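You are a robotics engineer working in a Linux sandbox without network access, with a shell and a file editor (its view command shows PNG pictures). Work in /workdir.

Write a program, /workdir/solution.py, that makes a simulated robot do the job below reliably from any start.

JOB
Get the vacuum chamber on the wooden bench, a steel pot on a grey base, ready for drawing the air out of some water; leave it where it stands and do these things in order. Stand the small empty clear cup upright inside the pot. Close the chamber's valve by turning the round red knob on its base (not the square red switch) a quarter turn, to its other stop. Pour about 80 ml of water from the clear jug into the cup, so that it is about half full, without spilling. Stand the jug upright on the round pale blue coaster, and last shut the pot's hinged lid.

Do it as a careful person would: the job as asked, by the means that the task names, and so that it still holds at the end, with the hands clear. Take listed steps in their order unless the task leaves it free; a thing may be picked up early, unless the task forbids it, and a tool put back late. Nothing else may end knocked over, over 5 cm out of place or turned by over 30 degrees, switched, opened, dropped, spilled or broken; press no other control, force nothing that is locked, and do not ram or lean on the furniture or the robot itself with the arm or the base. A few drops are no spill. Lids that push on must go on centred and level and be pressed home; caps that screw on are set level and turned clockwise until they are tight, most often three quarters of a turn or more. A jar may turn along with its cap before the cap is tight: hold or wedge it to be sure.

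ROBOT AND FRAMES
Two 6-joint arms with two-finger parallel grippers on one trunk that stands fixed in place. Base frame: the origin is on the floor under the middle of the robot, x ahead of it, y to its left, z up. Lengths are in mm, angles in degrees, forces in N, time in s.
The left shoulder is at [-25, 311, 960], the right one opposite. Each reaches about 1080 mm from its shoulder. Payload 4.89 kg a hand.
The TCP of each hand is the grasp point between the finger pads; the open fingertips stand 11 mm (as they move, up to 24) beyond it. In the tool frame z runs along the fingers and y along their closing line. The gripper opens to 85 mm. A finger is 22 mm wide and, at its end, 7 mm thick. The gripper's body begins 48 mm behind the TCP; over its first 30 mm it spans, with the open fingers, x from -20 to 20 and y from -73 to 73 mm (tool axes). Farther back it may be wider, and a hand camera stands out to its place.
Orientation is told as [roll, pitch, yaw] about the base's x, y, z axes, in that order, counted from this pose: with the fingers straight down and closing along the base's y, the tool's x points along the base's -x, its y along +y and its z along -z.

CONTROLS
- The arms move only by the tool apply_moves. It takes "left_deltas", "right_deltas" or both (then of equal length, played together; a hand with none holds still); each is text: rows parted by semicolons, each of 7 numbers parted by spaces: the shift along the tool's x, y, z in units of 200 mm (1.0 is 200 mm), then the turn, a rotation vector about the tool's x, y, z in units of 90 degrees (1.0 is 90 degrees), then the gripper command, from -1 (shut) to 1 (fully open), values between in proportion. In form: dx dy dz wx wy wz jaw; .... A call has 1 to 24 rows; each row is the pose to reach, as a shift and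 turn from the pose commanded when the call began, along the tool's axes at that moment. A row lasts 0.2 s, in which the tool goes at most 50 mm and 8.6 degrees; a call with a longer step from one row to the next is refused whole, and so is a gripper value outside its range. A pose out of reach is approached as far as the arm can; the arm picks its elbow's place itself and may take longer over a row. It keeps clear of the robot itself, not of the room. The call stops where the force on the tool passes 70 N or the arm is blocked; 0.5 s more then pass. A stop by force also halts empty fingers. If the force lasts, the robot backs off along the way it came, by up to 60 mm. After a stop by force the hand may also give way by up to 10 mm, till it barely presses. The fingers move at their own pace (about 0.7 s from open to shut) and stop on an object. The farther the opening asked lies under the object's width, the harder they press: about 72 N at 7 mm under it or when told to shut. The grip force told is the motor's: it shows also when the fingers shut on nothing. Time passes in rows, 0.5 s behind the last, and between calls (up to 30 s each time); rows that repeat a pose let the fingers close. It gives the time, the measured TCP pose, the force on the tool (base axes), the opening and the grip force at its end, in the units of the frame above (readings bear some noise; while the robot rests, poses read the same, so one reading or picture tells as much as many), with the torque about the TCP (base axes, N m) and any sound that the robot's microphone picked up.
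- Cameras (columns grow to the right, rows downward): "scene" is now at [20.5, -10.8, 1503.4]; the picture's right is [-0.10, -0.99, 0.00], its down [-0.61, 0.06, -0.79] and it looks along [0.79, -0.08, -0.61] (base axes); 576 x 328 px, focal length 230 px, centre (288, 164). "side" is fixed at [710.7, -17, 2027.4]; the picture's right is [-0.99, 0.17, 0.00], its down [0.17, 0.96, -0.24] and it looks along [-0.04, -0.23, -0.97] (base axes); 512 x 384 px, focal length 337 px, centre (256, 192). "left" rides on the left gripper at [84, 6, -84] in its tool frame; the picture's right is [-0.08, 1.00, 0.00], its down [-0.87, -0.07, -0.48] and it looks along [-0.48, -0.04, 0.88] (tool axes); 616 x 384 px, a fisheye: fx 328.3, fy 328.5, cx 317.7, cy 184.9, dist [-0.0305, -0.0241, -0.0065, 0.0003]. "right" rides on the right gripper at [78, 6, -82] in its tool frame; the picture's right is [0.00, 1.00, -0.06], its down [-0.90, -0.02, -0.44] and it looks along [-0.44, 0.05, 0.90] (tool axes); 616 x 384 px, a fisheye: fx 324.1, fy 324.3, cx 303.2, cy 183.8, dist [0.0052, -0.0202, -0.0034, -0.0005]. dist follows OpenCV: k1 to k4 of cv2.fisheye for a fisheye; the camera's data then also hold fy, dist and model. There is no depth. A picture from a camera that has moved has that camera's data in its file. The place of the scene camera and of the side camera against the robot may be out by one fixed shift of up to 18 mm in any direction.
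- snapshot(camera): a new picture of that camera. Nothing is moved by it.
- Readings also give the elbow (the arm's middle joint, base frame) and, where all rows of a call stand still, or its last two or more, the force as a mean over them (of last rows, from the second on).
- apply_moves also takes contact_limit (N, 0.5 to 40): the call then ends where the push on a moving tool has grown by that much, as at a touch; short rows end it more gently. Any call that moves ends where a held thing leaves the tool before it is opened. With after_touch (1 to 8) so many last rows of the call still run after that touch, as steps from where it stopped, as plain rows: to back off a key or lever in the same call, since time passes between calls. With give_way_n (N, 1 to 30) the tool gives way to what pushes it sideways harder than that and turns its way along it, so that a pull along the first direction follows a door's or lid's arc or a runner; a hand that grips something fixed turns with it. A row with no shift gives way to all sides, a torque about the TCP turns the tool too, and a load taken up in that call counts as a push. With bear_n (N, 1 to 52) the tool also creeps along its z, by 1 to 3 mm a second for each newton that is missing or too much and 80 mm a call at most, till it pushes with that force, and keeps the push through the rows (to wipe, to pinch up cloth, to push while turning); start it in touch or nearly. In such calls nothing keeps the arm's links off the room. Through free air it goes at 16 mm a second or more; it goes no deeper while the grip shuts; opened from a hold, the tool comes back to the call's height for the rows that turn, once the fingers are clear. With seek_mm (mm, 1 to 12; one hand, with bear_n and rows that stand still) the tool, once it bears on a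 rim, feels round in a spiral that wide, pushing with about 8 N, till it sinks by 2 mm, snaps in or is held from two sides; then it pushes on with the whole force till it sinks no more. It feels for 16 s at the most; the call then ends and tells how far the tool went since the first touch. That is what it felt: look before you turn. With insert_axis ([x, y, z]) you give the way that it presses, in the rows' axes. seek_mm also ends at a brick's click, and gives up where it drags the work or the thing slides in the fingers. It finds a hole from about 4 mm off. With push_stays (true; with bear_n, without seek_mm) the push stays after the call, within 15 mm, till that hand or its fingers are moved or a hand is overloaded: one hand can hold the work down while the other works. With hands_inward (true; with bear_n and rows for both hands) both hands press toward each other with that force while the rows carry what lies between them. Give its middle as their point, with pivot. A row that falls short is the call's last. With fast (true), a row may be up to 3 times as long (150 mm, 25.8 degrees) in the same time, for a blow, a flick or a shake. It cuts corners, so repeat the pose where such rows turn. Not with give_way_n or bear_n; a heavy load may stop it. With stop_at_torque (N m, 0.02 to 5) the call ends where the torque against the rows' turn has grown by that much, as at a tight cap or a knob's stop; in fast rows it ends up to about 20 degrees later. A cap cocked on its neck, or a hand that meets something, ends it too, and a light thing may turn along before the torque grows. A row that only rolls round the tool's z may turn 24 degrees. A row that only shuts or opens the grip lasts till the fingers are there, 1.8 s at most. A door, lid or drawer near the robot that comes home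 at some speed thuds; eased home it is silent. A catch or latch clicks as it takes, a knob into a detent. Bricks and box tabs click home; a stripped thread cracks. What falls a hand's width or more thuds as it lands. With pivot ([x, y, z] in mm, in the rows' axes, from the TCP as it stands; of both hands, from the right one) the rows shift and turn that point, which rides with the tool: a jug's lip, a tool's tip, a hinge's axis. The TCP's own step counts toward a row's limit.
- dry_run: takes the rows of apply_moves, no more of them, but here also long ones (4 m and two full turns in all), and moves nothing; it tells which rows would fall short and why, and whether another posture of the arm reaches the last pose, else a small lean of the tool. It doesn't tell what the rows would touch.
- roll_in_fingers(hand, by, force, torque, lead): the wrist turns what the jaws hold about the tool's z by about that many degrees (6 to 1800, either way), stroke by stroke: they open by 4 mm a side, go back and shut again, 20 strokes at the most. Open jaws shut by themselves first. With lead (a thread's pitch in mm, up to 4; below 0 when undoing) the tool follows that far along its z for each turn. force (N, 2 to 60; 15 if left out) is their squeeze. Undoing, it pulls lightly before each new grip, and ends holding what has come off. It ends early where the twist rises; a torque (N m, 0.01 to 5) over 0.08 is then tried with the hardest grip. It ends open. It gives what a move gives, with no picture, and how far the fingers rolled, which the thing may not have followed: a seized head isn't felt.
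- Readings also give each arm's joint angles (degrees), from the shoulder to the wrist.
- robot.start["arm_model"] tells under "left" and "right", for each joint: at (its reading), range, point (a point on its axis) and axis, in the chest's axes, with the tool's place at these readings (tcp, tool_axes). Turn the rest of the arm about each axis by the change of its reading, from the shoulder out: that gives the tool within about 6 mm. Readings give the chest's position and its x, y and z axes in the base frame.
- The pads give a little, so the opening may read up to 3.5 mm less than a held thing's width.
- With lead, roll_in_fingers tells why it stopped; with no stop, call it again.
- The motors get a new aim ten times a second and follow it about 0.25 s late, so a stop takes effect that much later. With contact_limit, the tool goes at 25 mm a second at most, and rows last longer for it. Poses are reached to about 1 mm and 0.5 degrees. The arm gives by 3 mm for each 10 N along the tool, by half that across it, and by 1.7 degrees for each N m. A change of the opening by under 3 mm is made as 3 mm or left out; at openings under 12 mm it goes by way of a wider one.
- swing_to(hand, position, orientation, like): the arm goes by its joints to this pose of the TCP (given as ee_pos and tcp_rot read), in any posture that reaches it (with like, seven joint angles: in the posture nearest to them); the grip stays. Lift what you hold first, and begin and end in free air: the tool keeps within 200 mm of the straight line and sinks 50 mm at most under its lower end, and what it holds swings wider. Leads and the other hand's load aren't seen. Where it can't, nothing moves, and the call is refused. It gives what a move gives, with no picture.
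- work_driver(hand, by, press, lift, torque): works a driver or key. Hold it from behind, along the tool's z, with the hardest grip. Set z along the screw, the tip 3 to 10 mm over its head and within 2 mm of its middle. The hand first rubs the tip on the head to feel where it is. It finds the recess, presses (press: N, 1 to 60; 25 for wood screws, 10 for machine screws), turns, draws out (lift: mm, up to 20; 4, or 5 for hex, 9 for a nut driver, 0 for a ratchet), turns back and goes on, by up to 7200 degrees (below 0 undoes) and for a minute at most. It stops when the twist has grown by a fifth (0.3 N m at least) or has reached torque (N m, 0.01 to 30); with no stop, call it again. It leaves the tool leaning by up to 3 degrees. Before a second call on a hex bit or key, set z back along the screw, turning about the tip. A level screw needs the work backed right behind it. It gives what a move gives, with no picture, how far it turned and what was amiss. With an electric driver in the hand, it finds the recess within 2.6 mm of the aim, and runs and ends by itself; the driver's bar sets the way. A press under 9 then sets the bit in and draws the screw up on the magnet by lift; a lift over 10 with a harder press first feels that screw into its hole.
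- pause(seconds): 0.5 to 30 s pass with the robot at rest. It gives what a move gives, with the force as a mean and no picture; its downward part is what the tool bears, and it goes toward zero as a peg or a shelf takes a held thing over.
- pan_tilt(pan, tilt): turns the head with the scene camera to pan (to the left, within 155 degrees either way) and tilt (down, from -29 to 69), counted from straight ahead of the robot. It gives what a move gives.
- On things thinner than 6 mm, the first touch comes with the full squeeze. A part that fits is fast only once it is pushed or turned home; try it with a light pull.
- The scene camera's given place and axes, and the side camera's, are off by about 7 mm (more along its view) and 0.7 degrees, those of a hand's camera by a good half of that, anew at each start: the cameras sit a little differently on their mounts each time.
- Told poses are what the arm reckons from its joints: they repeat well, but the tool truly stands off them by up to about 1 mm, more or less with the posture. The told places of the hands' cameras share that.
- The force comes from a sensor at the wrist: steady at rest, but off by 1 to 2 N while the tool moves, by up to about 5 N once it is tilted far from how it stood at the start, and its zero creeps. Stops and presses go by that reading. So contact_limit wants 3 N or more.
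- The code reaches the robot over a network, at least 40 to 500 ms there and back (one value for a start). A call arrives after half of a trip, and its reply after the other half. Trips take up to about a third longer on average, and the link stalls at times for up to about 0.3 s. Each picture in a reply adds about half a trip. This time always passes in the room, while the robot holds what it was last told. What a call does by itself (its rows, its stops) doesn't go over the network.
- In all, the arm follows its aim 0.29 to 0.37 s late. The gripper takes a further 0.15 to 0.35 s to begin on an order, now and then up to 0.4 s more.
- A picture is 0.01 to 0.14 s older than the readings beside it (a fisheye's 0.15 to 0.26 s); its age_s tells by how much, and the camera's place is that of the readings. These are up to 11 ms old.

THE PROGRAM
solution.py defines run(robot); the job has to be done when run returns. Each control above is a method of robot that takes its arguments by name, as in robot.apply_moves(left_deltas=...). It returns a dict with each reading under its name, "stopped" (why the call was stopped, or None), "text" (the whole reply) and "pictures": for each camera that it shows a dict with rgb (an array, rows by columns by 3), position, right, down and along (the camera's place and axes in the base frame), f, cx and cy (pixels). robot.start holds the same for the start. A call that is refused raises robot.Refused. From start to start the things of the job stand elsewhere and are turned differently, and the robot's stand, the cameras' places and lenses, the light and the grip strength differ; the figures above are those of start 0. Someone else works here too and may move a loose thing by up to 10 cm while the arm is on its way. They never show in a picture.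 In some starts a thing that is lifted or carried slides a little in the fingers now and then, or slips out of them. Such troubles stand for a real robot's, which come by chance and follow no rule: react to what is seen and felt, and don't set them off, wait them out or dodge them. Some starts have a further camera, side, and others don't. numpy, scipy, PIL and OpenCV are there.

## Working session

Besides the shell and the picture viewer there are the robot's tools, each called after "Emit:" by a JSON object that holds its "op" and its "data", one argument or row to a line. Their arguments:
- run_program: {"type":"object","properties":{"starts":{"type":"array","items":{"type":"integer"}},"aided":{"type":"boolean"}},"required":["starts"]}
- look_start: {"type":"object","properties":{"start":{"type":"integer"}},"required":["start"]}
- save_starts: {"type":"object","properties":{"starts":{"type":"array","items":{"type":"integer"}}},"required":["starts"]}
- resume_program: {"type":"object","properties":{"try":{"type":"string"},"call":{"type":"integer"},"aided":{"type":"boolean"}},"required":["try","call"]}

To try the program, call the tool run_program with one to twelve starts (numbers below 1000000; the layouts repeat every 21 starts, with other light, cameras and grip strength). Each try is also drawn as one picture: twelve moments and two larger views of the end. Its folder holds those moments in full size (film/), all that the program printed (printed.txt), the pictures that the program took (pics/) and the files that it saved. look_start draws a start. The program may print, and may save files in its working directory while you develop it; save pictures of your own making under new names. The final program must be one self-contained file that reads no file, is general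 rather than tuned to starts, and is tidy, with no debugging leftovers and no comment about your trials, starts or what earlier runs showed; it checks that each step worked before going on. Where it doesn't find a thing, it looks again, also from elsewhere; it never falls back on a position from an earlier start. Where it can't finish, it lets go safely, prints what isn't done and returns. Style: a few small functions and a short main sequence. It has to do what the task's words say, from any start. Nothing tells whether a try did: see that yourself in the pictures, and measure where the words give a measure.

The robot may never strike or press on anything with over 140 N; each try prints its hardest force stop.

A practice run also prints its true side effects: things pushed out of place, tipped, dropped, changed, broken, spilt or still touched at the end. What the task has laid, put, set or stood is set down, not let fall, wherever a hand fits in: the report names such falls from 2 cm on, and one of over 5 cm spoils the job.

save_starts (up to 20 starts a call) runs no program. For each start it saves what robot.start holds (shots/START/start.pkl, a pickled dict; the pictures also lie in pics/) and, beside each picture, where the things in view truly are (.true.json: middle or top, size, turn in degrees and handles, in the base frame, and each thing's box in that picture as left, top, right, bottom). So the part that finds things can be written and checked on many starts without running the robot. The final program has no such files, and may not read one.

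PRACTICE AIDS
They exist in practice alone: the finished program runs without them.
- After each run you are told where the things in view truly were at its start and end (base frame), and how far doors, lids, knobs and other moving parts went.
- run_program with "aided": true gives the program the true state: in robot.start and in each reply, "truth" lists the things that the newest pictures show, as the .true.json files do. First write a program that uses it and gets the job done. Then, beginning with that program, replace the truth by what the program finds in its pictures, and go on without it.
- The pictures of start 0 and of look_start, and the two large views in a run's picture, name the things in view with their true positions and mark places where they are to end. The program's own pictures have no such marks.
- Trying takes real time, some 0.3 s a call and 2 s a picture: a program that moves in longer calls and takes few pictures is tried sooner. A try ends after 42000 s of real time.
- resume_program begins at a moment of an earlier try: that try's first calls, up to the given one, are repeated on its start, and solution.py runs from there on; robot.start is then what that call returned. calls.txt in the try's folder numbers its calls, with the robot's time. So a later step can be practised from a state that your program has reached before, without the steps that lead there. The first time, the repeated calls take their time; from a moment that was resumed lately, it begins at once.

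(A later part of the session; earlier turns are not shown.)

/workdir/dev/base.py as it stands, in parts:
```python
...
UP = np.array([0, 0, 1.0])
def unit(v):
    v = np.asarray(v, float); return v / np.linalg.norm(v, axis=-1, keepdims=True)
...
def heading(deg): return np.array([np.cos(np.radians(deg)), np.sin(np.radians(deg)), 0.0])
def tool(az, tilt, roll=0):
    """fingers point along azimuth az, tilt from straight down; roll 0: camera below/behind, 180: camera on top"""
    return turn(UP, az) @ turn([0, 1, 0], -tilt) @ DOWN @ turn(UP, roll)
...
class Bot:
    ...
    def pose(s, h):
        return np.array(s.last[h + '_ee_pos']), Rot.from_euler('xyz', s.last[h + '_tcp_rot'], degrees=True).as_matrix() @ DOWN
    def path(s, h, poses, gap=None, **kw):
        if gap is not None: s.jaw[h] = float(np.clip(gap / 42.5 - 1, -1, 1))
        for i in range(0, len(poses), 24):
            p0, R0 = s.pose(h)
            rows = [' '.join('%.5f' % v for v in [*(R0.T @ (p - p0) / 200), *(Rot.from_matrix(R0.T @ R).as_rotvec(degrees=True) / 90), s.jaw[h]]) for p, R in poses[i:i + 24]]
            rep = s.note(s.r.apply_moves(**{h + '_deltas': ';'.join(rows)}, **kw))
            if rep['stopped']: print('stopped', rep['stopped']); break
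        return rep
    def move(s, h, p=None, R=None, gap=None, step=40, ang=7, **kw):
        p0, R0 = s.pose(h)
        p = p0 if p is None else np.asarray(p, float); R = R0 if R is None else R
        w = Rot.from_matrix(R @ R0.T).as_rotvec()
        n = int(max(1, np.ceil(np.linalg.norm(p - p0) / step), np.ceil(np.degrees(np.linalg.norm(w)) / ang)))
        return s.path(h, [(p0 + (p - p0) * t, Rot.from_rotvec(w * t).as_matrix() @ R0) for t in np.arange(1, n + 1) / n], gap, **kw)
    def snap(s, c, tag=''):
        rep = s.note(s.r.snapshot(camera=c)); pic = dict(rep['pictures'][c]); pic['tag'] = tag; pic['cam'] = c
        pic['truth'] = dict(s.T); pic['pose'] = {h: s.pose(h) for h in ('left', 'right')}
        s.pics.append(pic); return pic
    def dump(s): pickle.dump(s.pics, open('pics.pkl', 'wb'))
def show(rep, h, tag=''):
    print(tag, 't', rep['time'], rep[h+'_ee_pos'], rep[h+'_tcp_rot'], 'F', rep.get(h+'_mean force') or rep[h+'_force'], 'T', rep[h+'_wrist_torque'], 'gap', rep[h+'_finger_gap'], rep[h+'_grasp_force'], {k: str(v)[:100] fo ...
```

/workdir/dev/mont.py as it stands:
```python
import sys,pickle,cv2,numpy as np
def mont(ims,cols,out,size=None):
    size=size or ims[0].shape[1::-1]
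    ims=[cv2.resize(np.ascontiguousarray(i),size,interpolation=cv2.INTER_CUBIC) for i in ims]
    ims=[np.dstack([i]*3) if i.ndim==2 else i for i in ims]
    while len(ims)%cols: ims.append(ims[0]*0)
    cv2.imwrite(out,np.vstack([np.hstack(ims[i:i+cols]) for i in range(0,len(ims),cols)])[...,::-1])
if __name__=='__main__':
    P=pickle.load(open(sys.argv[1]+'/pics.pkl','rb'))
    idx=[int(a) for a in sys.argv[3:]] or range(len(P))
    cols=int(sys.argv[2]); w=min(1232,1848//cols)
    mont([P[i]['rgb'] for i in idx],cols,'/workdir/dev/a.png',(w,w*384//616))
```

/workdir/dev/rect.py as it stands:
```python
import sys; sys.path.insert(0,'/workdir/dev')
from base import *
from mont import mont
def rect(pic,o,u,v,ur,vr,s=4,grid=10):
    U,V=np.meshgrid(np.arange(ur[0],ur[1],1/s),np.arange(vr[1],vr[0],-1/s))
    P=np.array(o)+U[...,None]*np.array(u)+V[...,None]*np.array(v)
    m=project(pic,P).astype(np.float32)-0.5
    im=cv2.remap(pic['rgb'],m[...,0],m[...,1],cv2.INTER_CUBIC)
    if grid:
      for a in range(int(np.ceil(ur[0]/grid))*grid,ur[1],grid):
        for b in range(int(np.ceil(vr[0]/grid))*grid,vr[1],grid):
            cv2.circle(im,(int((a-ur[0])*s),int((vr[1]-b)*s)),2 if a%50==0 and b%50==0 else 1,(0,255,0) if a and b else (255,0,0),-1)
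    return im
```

View /workdir/dev/a.png

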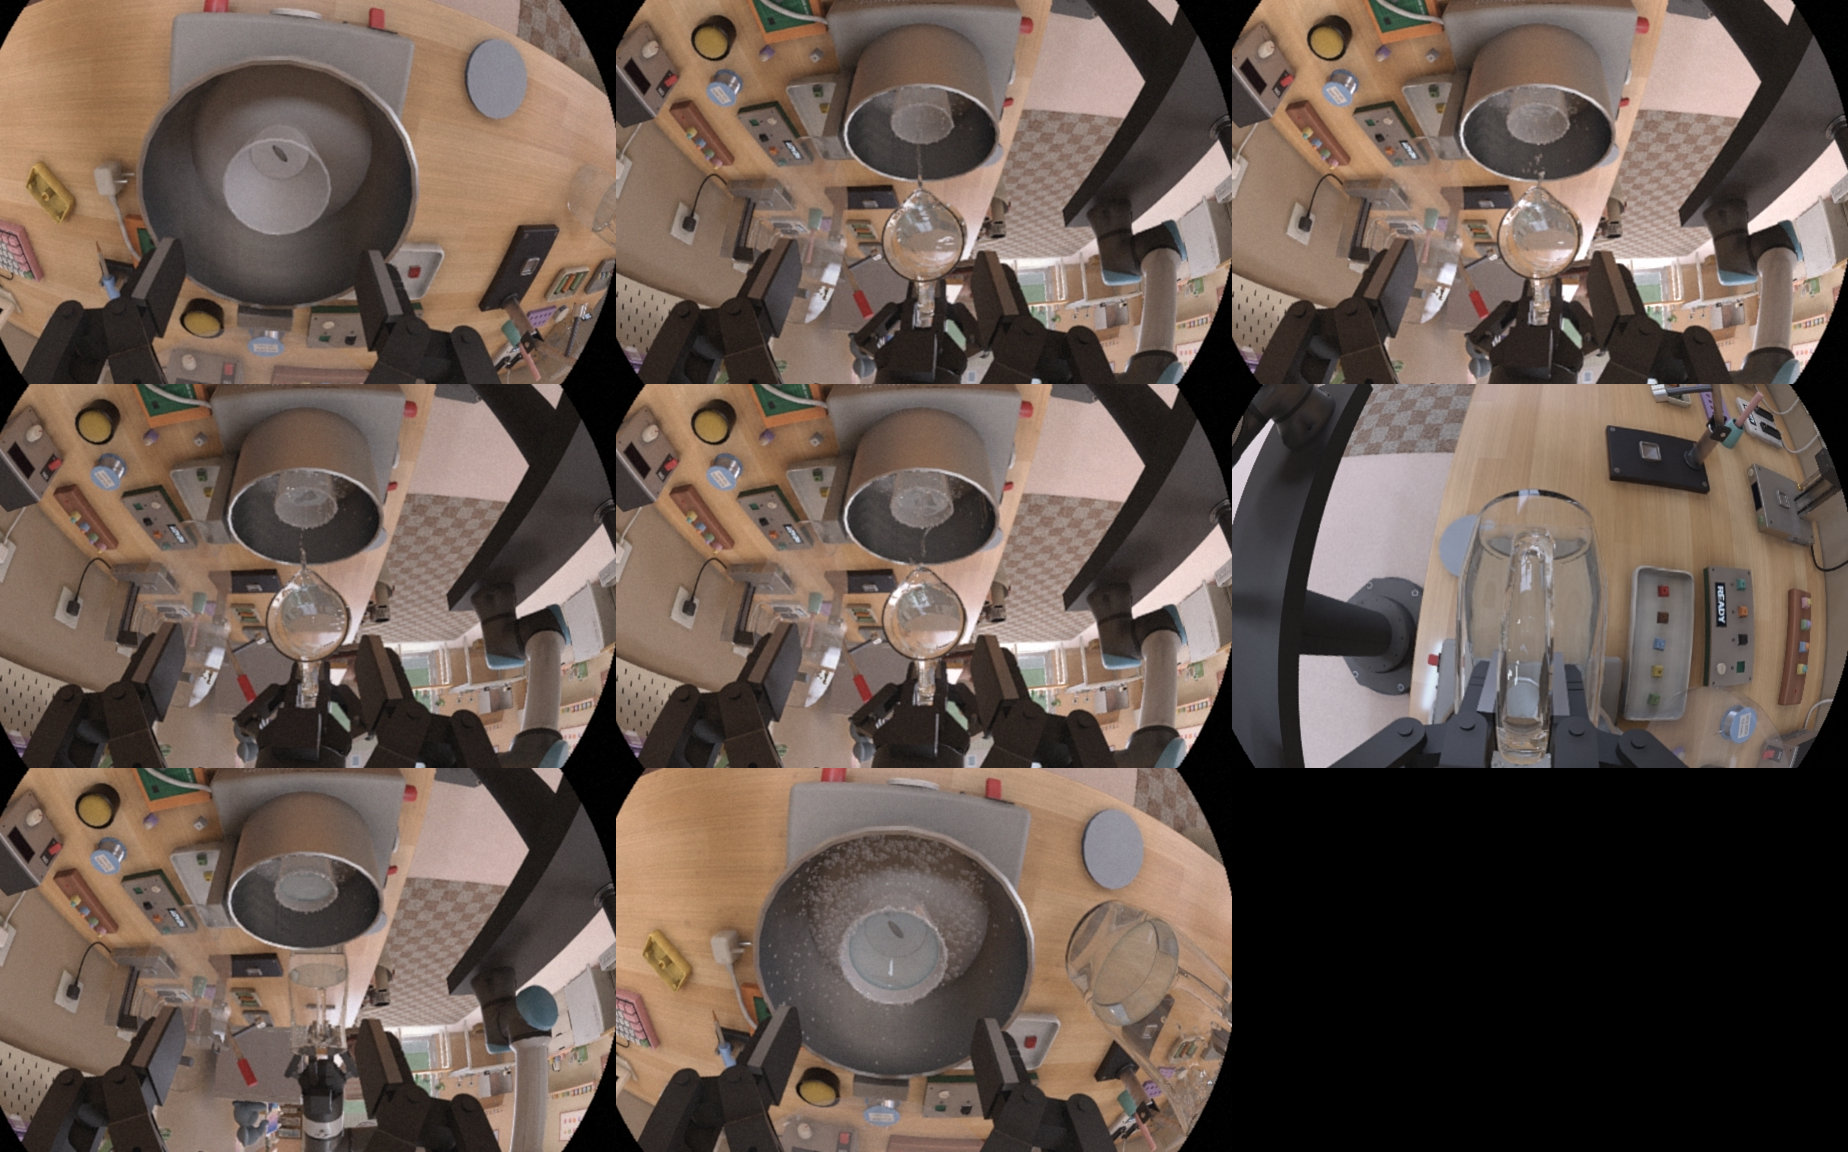

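```bash
cd /workdir; python3 -c "
import sys; sys.path.insert(0,'dev')
from rect import *
P=pickle.load(open('runs/008_start13/pics.pkl','rb'))
c=np.array([584,-92,919.])
ims=[]
for i in [0,8,7,2,3,5]:
    d=P[i]['position']-c; print(i,d); v=-unit(d*[1,1,0]); u=np.cross(v,UP)
    im=rect(P[i],c,u,v,(-50,50),(-65,35),6,grid=10)
    ims.append(np.clip((im-30.)*1.8,0,255).astype(np.uint8))
mont(ims,3,'dev/a.png')
"
```

```text
0 [-79.    4.5 162.4]
8 [-79.6   4.7 162.8]
7 [ -24.1 -239.8  212.5]
2 [ -24.  -239.8  212.5]
3 [ -24.1 -239.8  212.5]
5 [ -24.1 -239.8  212.5]
```

View /workdir/dev/a.png

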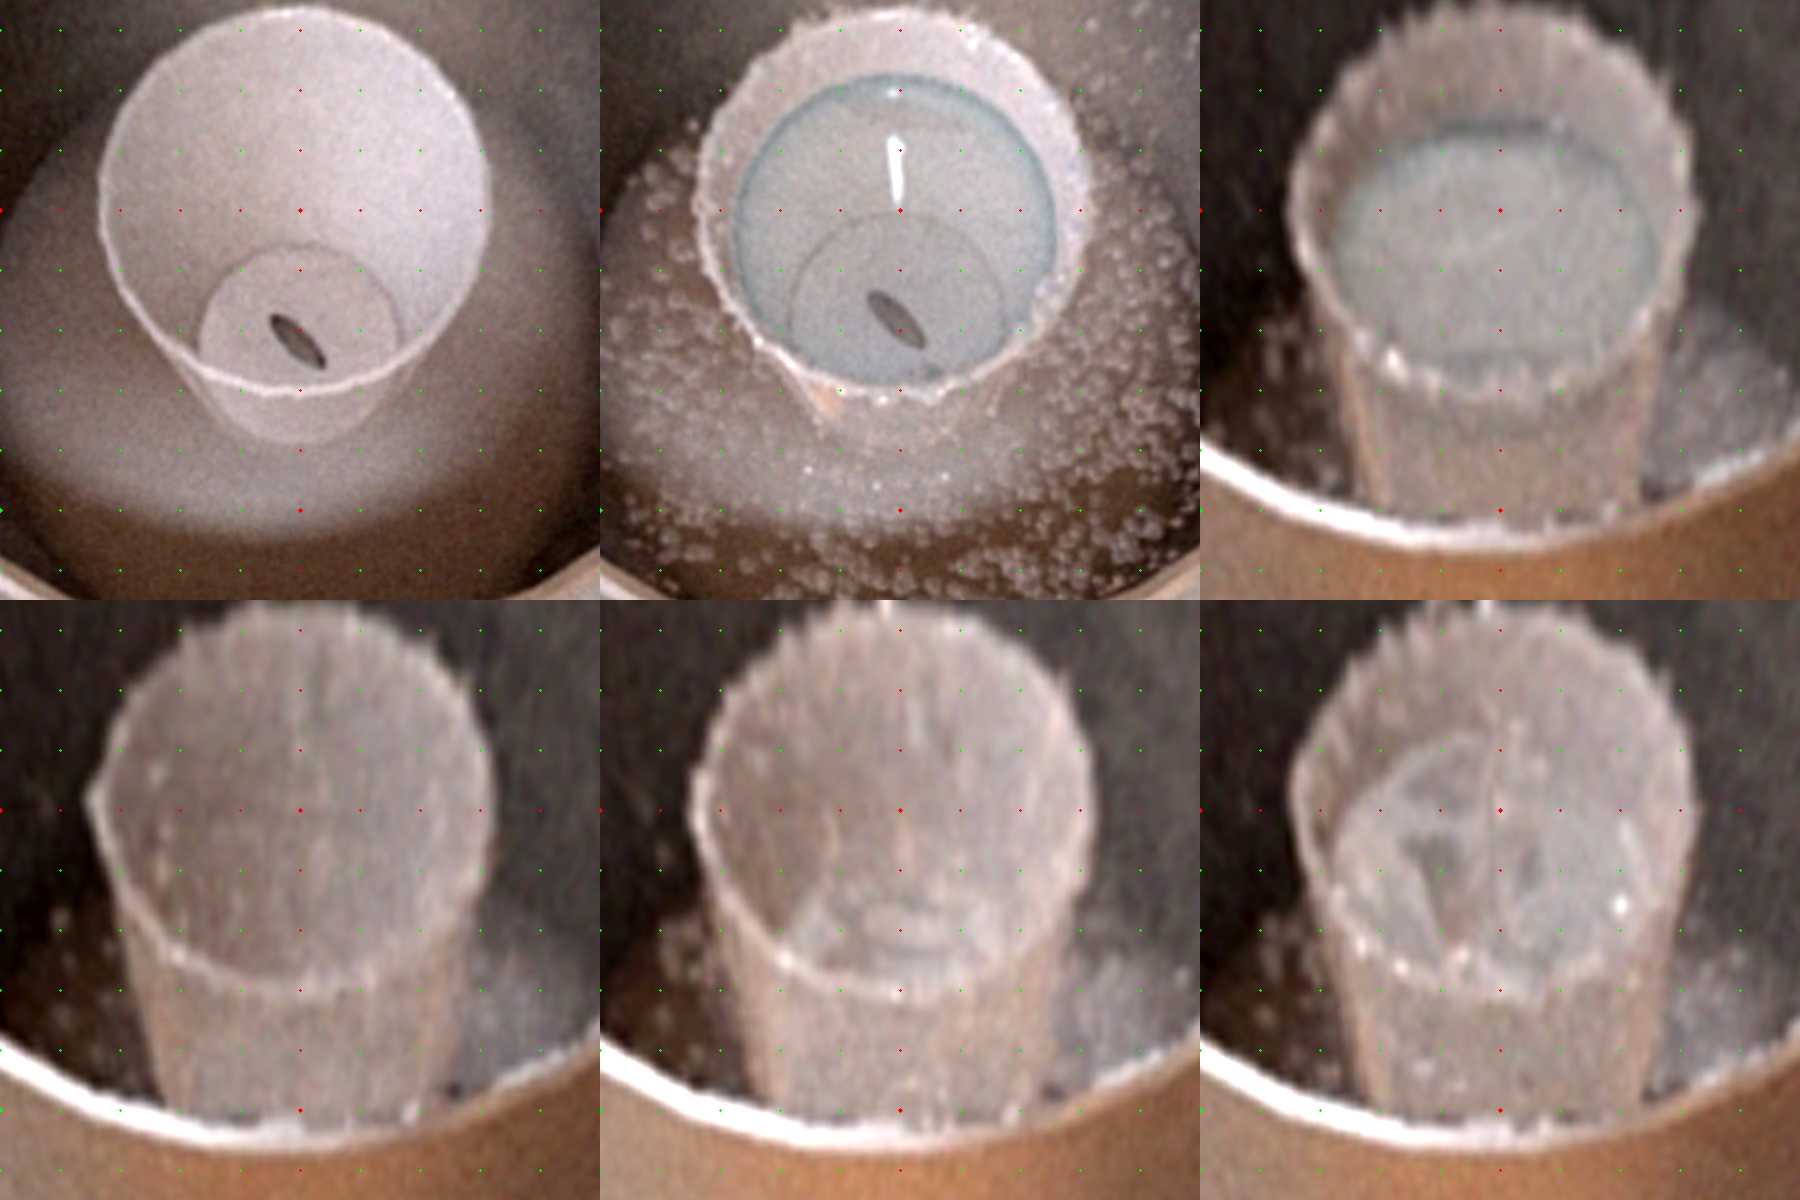

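```bash
cd /workdir; cat > dev/e5.py <<'E'
import time
def run(robot):
    b = Bot(robot); T = b.T; h = 'right'
    az = T['vacuum chamber pot']['yaw'] + 90; f = heading(az); l = heading(az + 90)
    piv = np.array(T['vacuum chamber lid']['pivot'])
    def pt(a, along, out):
        a = np.radians(a); return piv + along * (-f * np.cos(a) + UP * np.sin(a)) + out * (f * np.sin(a) + UP * np.cos(a))
    R = tool(az, 0)
    b.move('left', piv + l * 170 + UP * 260 - f * 60, tool(az - 90, 50))
    b.move(h, pt(95, 162, 22) + UP * 100, R, gap=2); t = time.time(); b.snap('left'); print(time.time() - t)
    show(b.move(h, pt(95, 162, 22) + UP * 24, R, step=5, contact_limit=4), h); b.snap('left')
    a0 = 95
    for a in [85, 70, 55, 40, 20, 5, -1, -3]:
        t = time.time()
        show(b.path(h, [(pt(x, 162, 22 if x > 50 else 20) + UP * 24, R) for x in np.linspace(a0, a, 7)[1:]]), h, a); a0 = a; print(T['vacuum chamber lid']['now'], time.time() - t)
        if T['vacuum chamber lid']['now'] < a - 10: break
    b.snap('left')
    b.move(h, b.pose(h)[0] + UP * 150); print(T['vacuum chamber lid']); b.snap('left'); b.snap('right')
    b.move(h, R=tool(az + 90, 0), gap=85); b.snap('left')
    b.move(h, gap=17); b.snap('left')
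    b.dump()
E
cat dev/base.py dev/e5.py > solution.py
```

```text
(no output)
```

Emit:
{"op": "run_program", "data": {
  "starts": [13],
  "aided": true
}}

```text
start 13: the program ran to its end; ended at 38 s after 21 calls; force stops 0; side effects: none; picture: runs/009_start13/film.png
truly, at the start (base frame, mm): mixing cup middle [446.0, -516.0, 828.0], turned -138.0 degrees; vacuum chamber pot top [584.0, -92.0, 849.0], turned -92.0 degrees; vacuum chamber vent valve dial middle [461.0, -155.0, 818.0], turned to 90.0 degrees (shut 0.0, open 90.0); water jug middle [615.0, 408.0, 877.0], turned 62.0 degrees; resin coaster middle [492.0, 136.0, 797.0], turned 169.0 degrees; vacuum chamber lid middle [683.0, -96.0, 1042.0], turned to 95.0 degrees (shut 0.0, open 95.0)
truly, at the end (base frame, mm): mixing cup middle [446.0, -516.0, 828.0], turned -138.0 degrees; vacuum chamber pot top [584.0, -92.0, 849.0], turned -92.0 degrees; vacuum chamber vent valve dial middle [461.0, -155.0, 818.0], turned to 90.0 degrees (shut 0.0, open 90.0); water jug middle [615.0, 408.0, 877.0], turned 62.0 degrees; resin coaster middle [492.0, 136.0, 797.0], turned 169.0 degrees; vacuum chamber lid middle [582.0, -92.0, 954.0], turned to 1.8 degrees (shut 0.0, open 95.0); vacuum chamber middle [576.0, -92.0, 870.0], turned -92.0 degrees; switch opener lever middle [754.0, 305.0, 1009.0], turned to 60.0 degrees (shut 60.0, open 0.0); vacuum chamber pump switch middle [466.0, -17.0, 813.0], turned to -0.0 degrees (shut 0.0, open 44.0); hot-swap switch middle [726.0, -116.0, 801.0], turned -65.0 degrees; vacuum chamber plug middle [637.0, -278.0, 808.0], turned -176.0 degrees; keyboard switch middle [744.0, -51.0, 805.0], turned -99.0 degrees; vacuum chamber cord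 middle [719.0, -236.0, 814.0]; keyboard switch middle [746.0, -14.0, 805.0], turned -94.0 degrees; circuit board middle [739.0, -219.0, 808.0], turned -92.0 degrees; keyboard switch middle [747.0, 21.0, 805.0], turned -100.0 degrees
truly, parts that move: vacuum chamber vent valve dial turns from 0 (shut) to 90 (open) degrees: 90 at the start, 90 to 90 on the way, 90 at the end; vacuum chamber lid turns from 0 (shut) to 95 (open) degrees: 95 at the start, 1.8 to 95 on the way, 1.8 at the end; switch opener lever turns from 60 (shut) to 0 (open) degrees: 60 at the start, 60 to 60 on the way, 60 at the end; vacuum chamber pump switch turns from 0 (shut) to 44 (open) degrees: -0 at the start, -0 to -0 on the way, -0 at the end; brass tip cleaner wool slides from 0 (shut) to 9 (open) mm: -0 at the start, -0 to -0 on the way, -0 at the end; hot-swap board test button slides from 0 (shut) to 2 (open) mm: -0 at the start, -0 to -0 on the way, -0 at the end
2.2234365940093994
 t 11.5 [709.9, -97.4, 1134.2] [0.1, -0.1, -2.4] F [0.0, 0.0, 0.3] T [0.0, -0.01, 0.01] gap 1.6 0.0 {}
85 t 14.0 [682.9, -96.3, 1136.5] [0.0, 0.3, -1.9] F [2.0, -0.4, -1.2] T [0.03, -0.04, 0.0] gap 1.6 0.0 {}
87.2 3.978067398071289
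70 t 16.1 [638.9, -94.3, 1134.5] [0.1, -0.3, -1.9] F [1.0, 0.2, 0.3] T [-0.04, -0.07, 0.0] gap 1.6 0.0 {}
72.0 4.607864856719971
55 t 18.3 [599.4, -93.4, 1119.1] [-0.4, 0.1, -1.9] F [1.6, 0.1, 0.1] T [-0.02, 0.01, 0.0] gap 1.6 0.0 {}
57.5 4.020514488220215
40 t 20.4 [562.7, -92.1, 1093.9] [0.1, 0.2, -1.9] F [0.1, -0.2, 0.2] T [-0.01, -0.01, 0.02] gap 1.6 0.6 {}
42.4 4.6612937450408936
20 t 22.5 [528.1, -90.4, 1047.6] [0.1, 0.1, -2.4] F [0.1, 0.1, -0.1] T [-0.02, 0.01, 0.03] gap 1.6 0.0 {}
23.2 4.977991342544556
5 t 24.7 [514.6, -91.0, 1008.2] [0.0, -0.3, -1.9] F [-0.1, 0.4, 0.3] T [-0.05, -0.01, 0.01] gap 1.6 0.1 {}
9.3 5.265458106994629
-1 t 26.8 [512.0, -90.6, 991.2] [0.0, 0.2, -1.9] F [-0.5, 0.2, 0.5] T [-0.02, -0.09, 0.02] gap 1.6 0.1 {}
3.7 5.374299049377441
-3 t 28.9 [511.0, -90.5, 985.7] [0.0, 0.2, -1.9] F [0.0, -0.1, 0.4] T [0.01, -0.01, 0.02] gap 1.6 0.0 {}
1.8 6.161525011062622
{'name': 'vacuum chamber lid', 'centre': [582.0, -92.0, 954.0], 'handles': [[530.0, -90.0, 988.0]], 'moves': 'turns', 'axis': [0.04, 1.0, 0.0], 'pivot': [674.0, -96.0, 950.0], 'now': 1.8, 'shut_open': [0.0, 95.0]}
```

```bash
cd /workdir; python3 dev/mont.py runs/009_start13 3 1 2 3 4 5 6
```

```text
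(no output)
```

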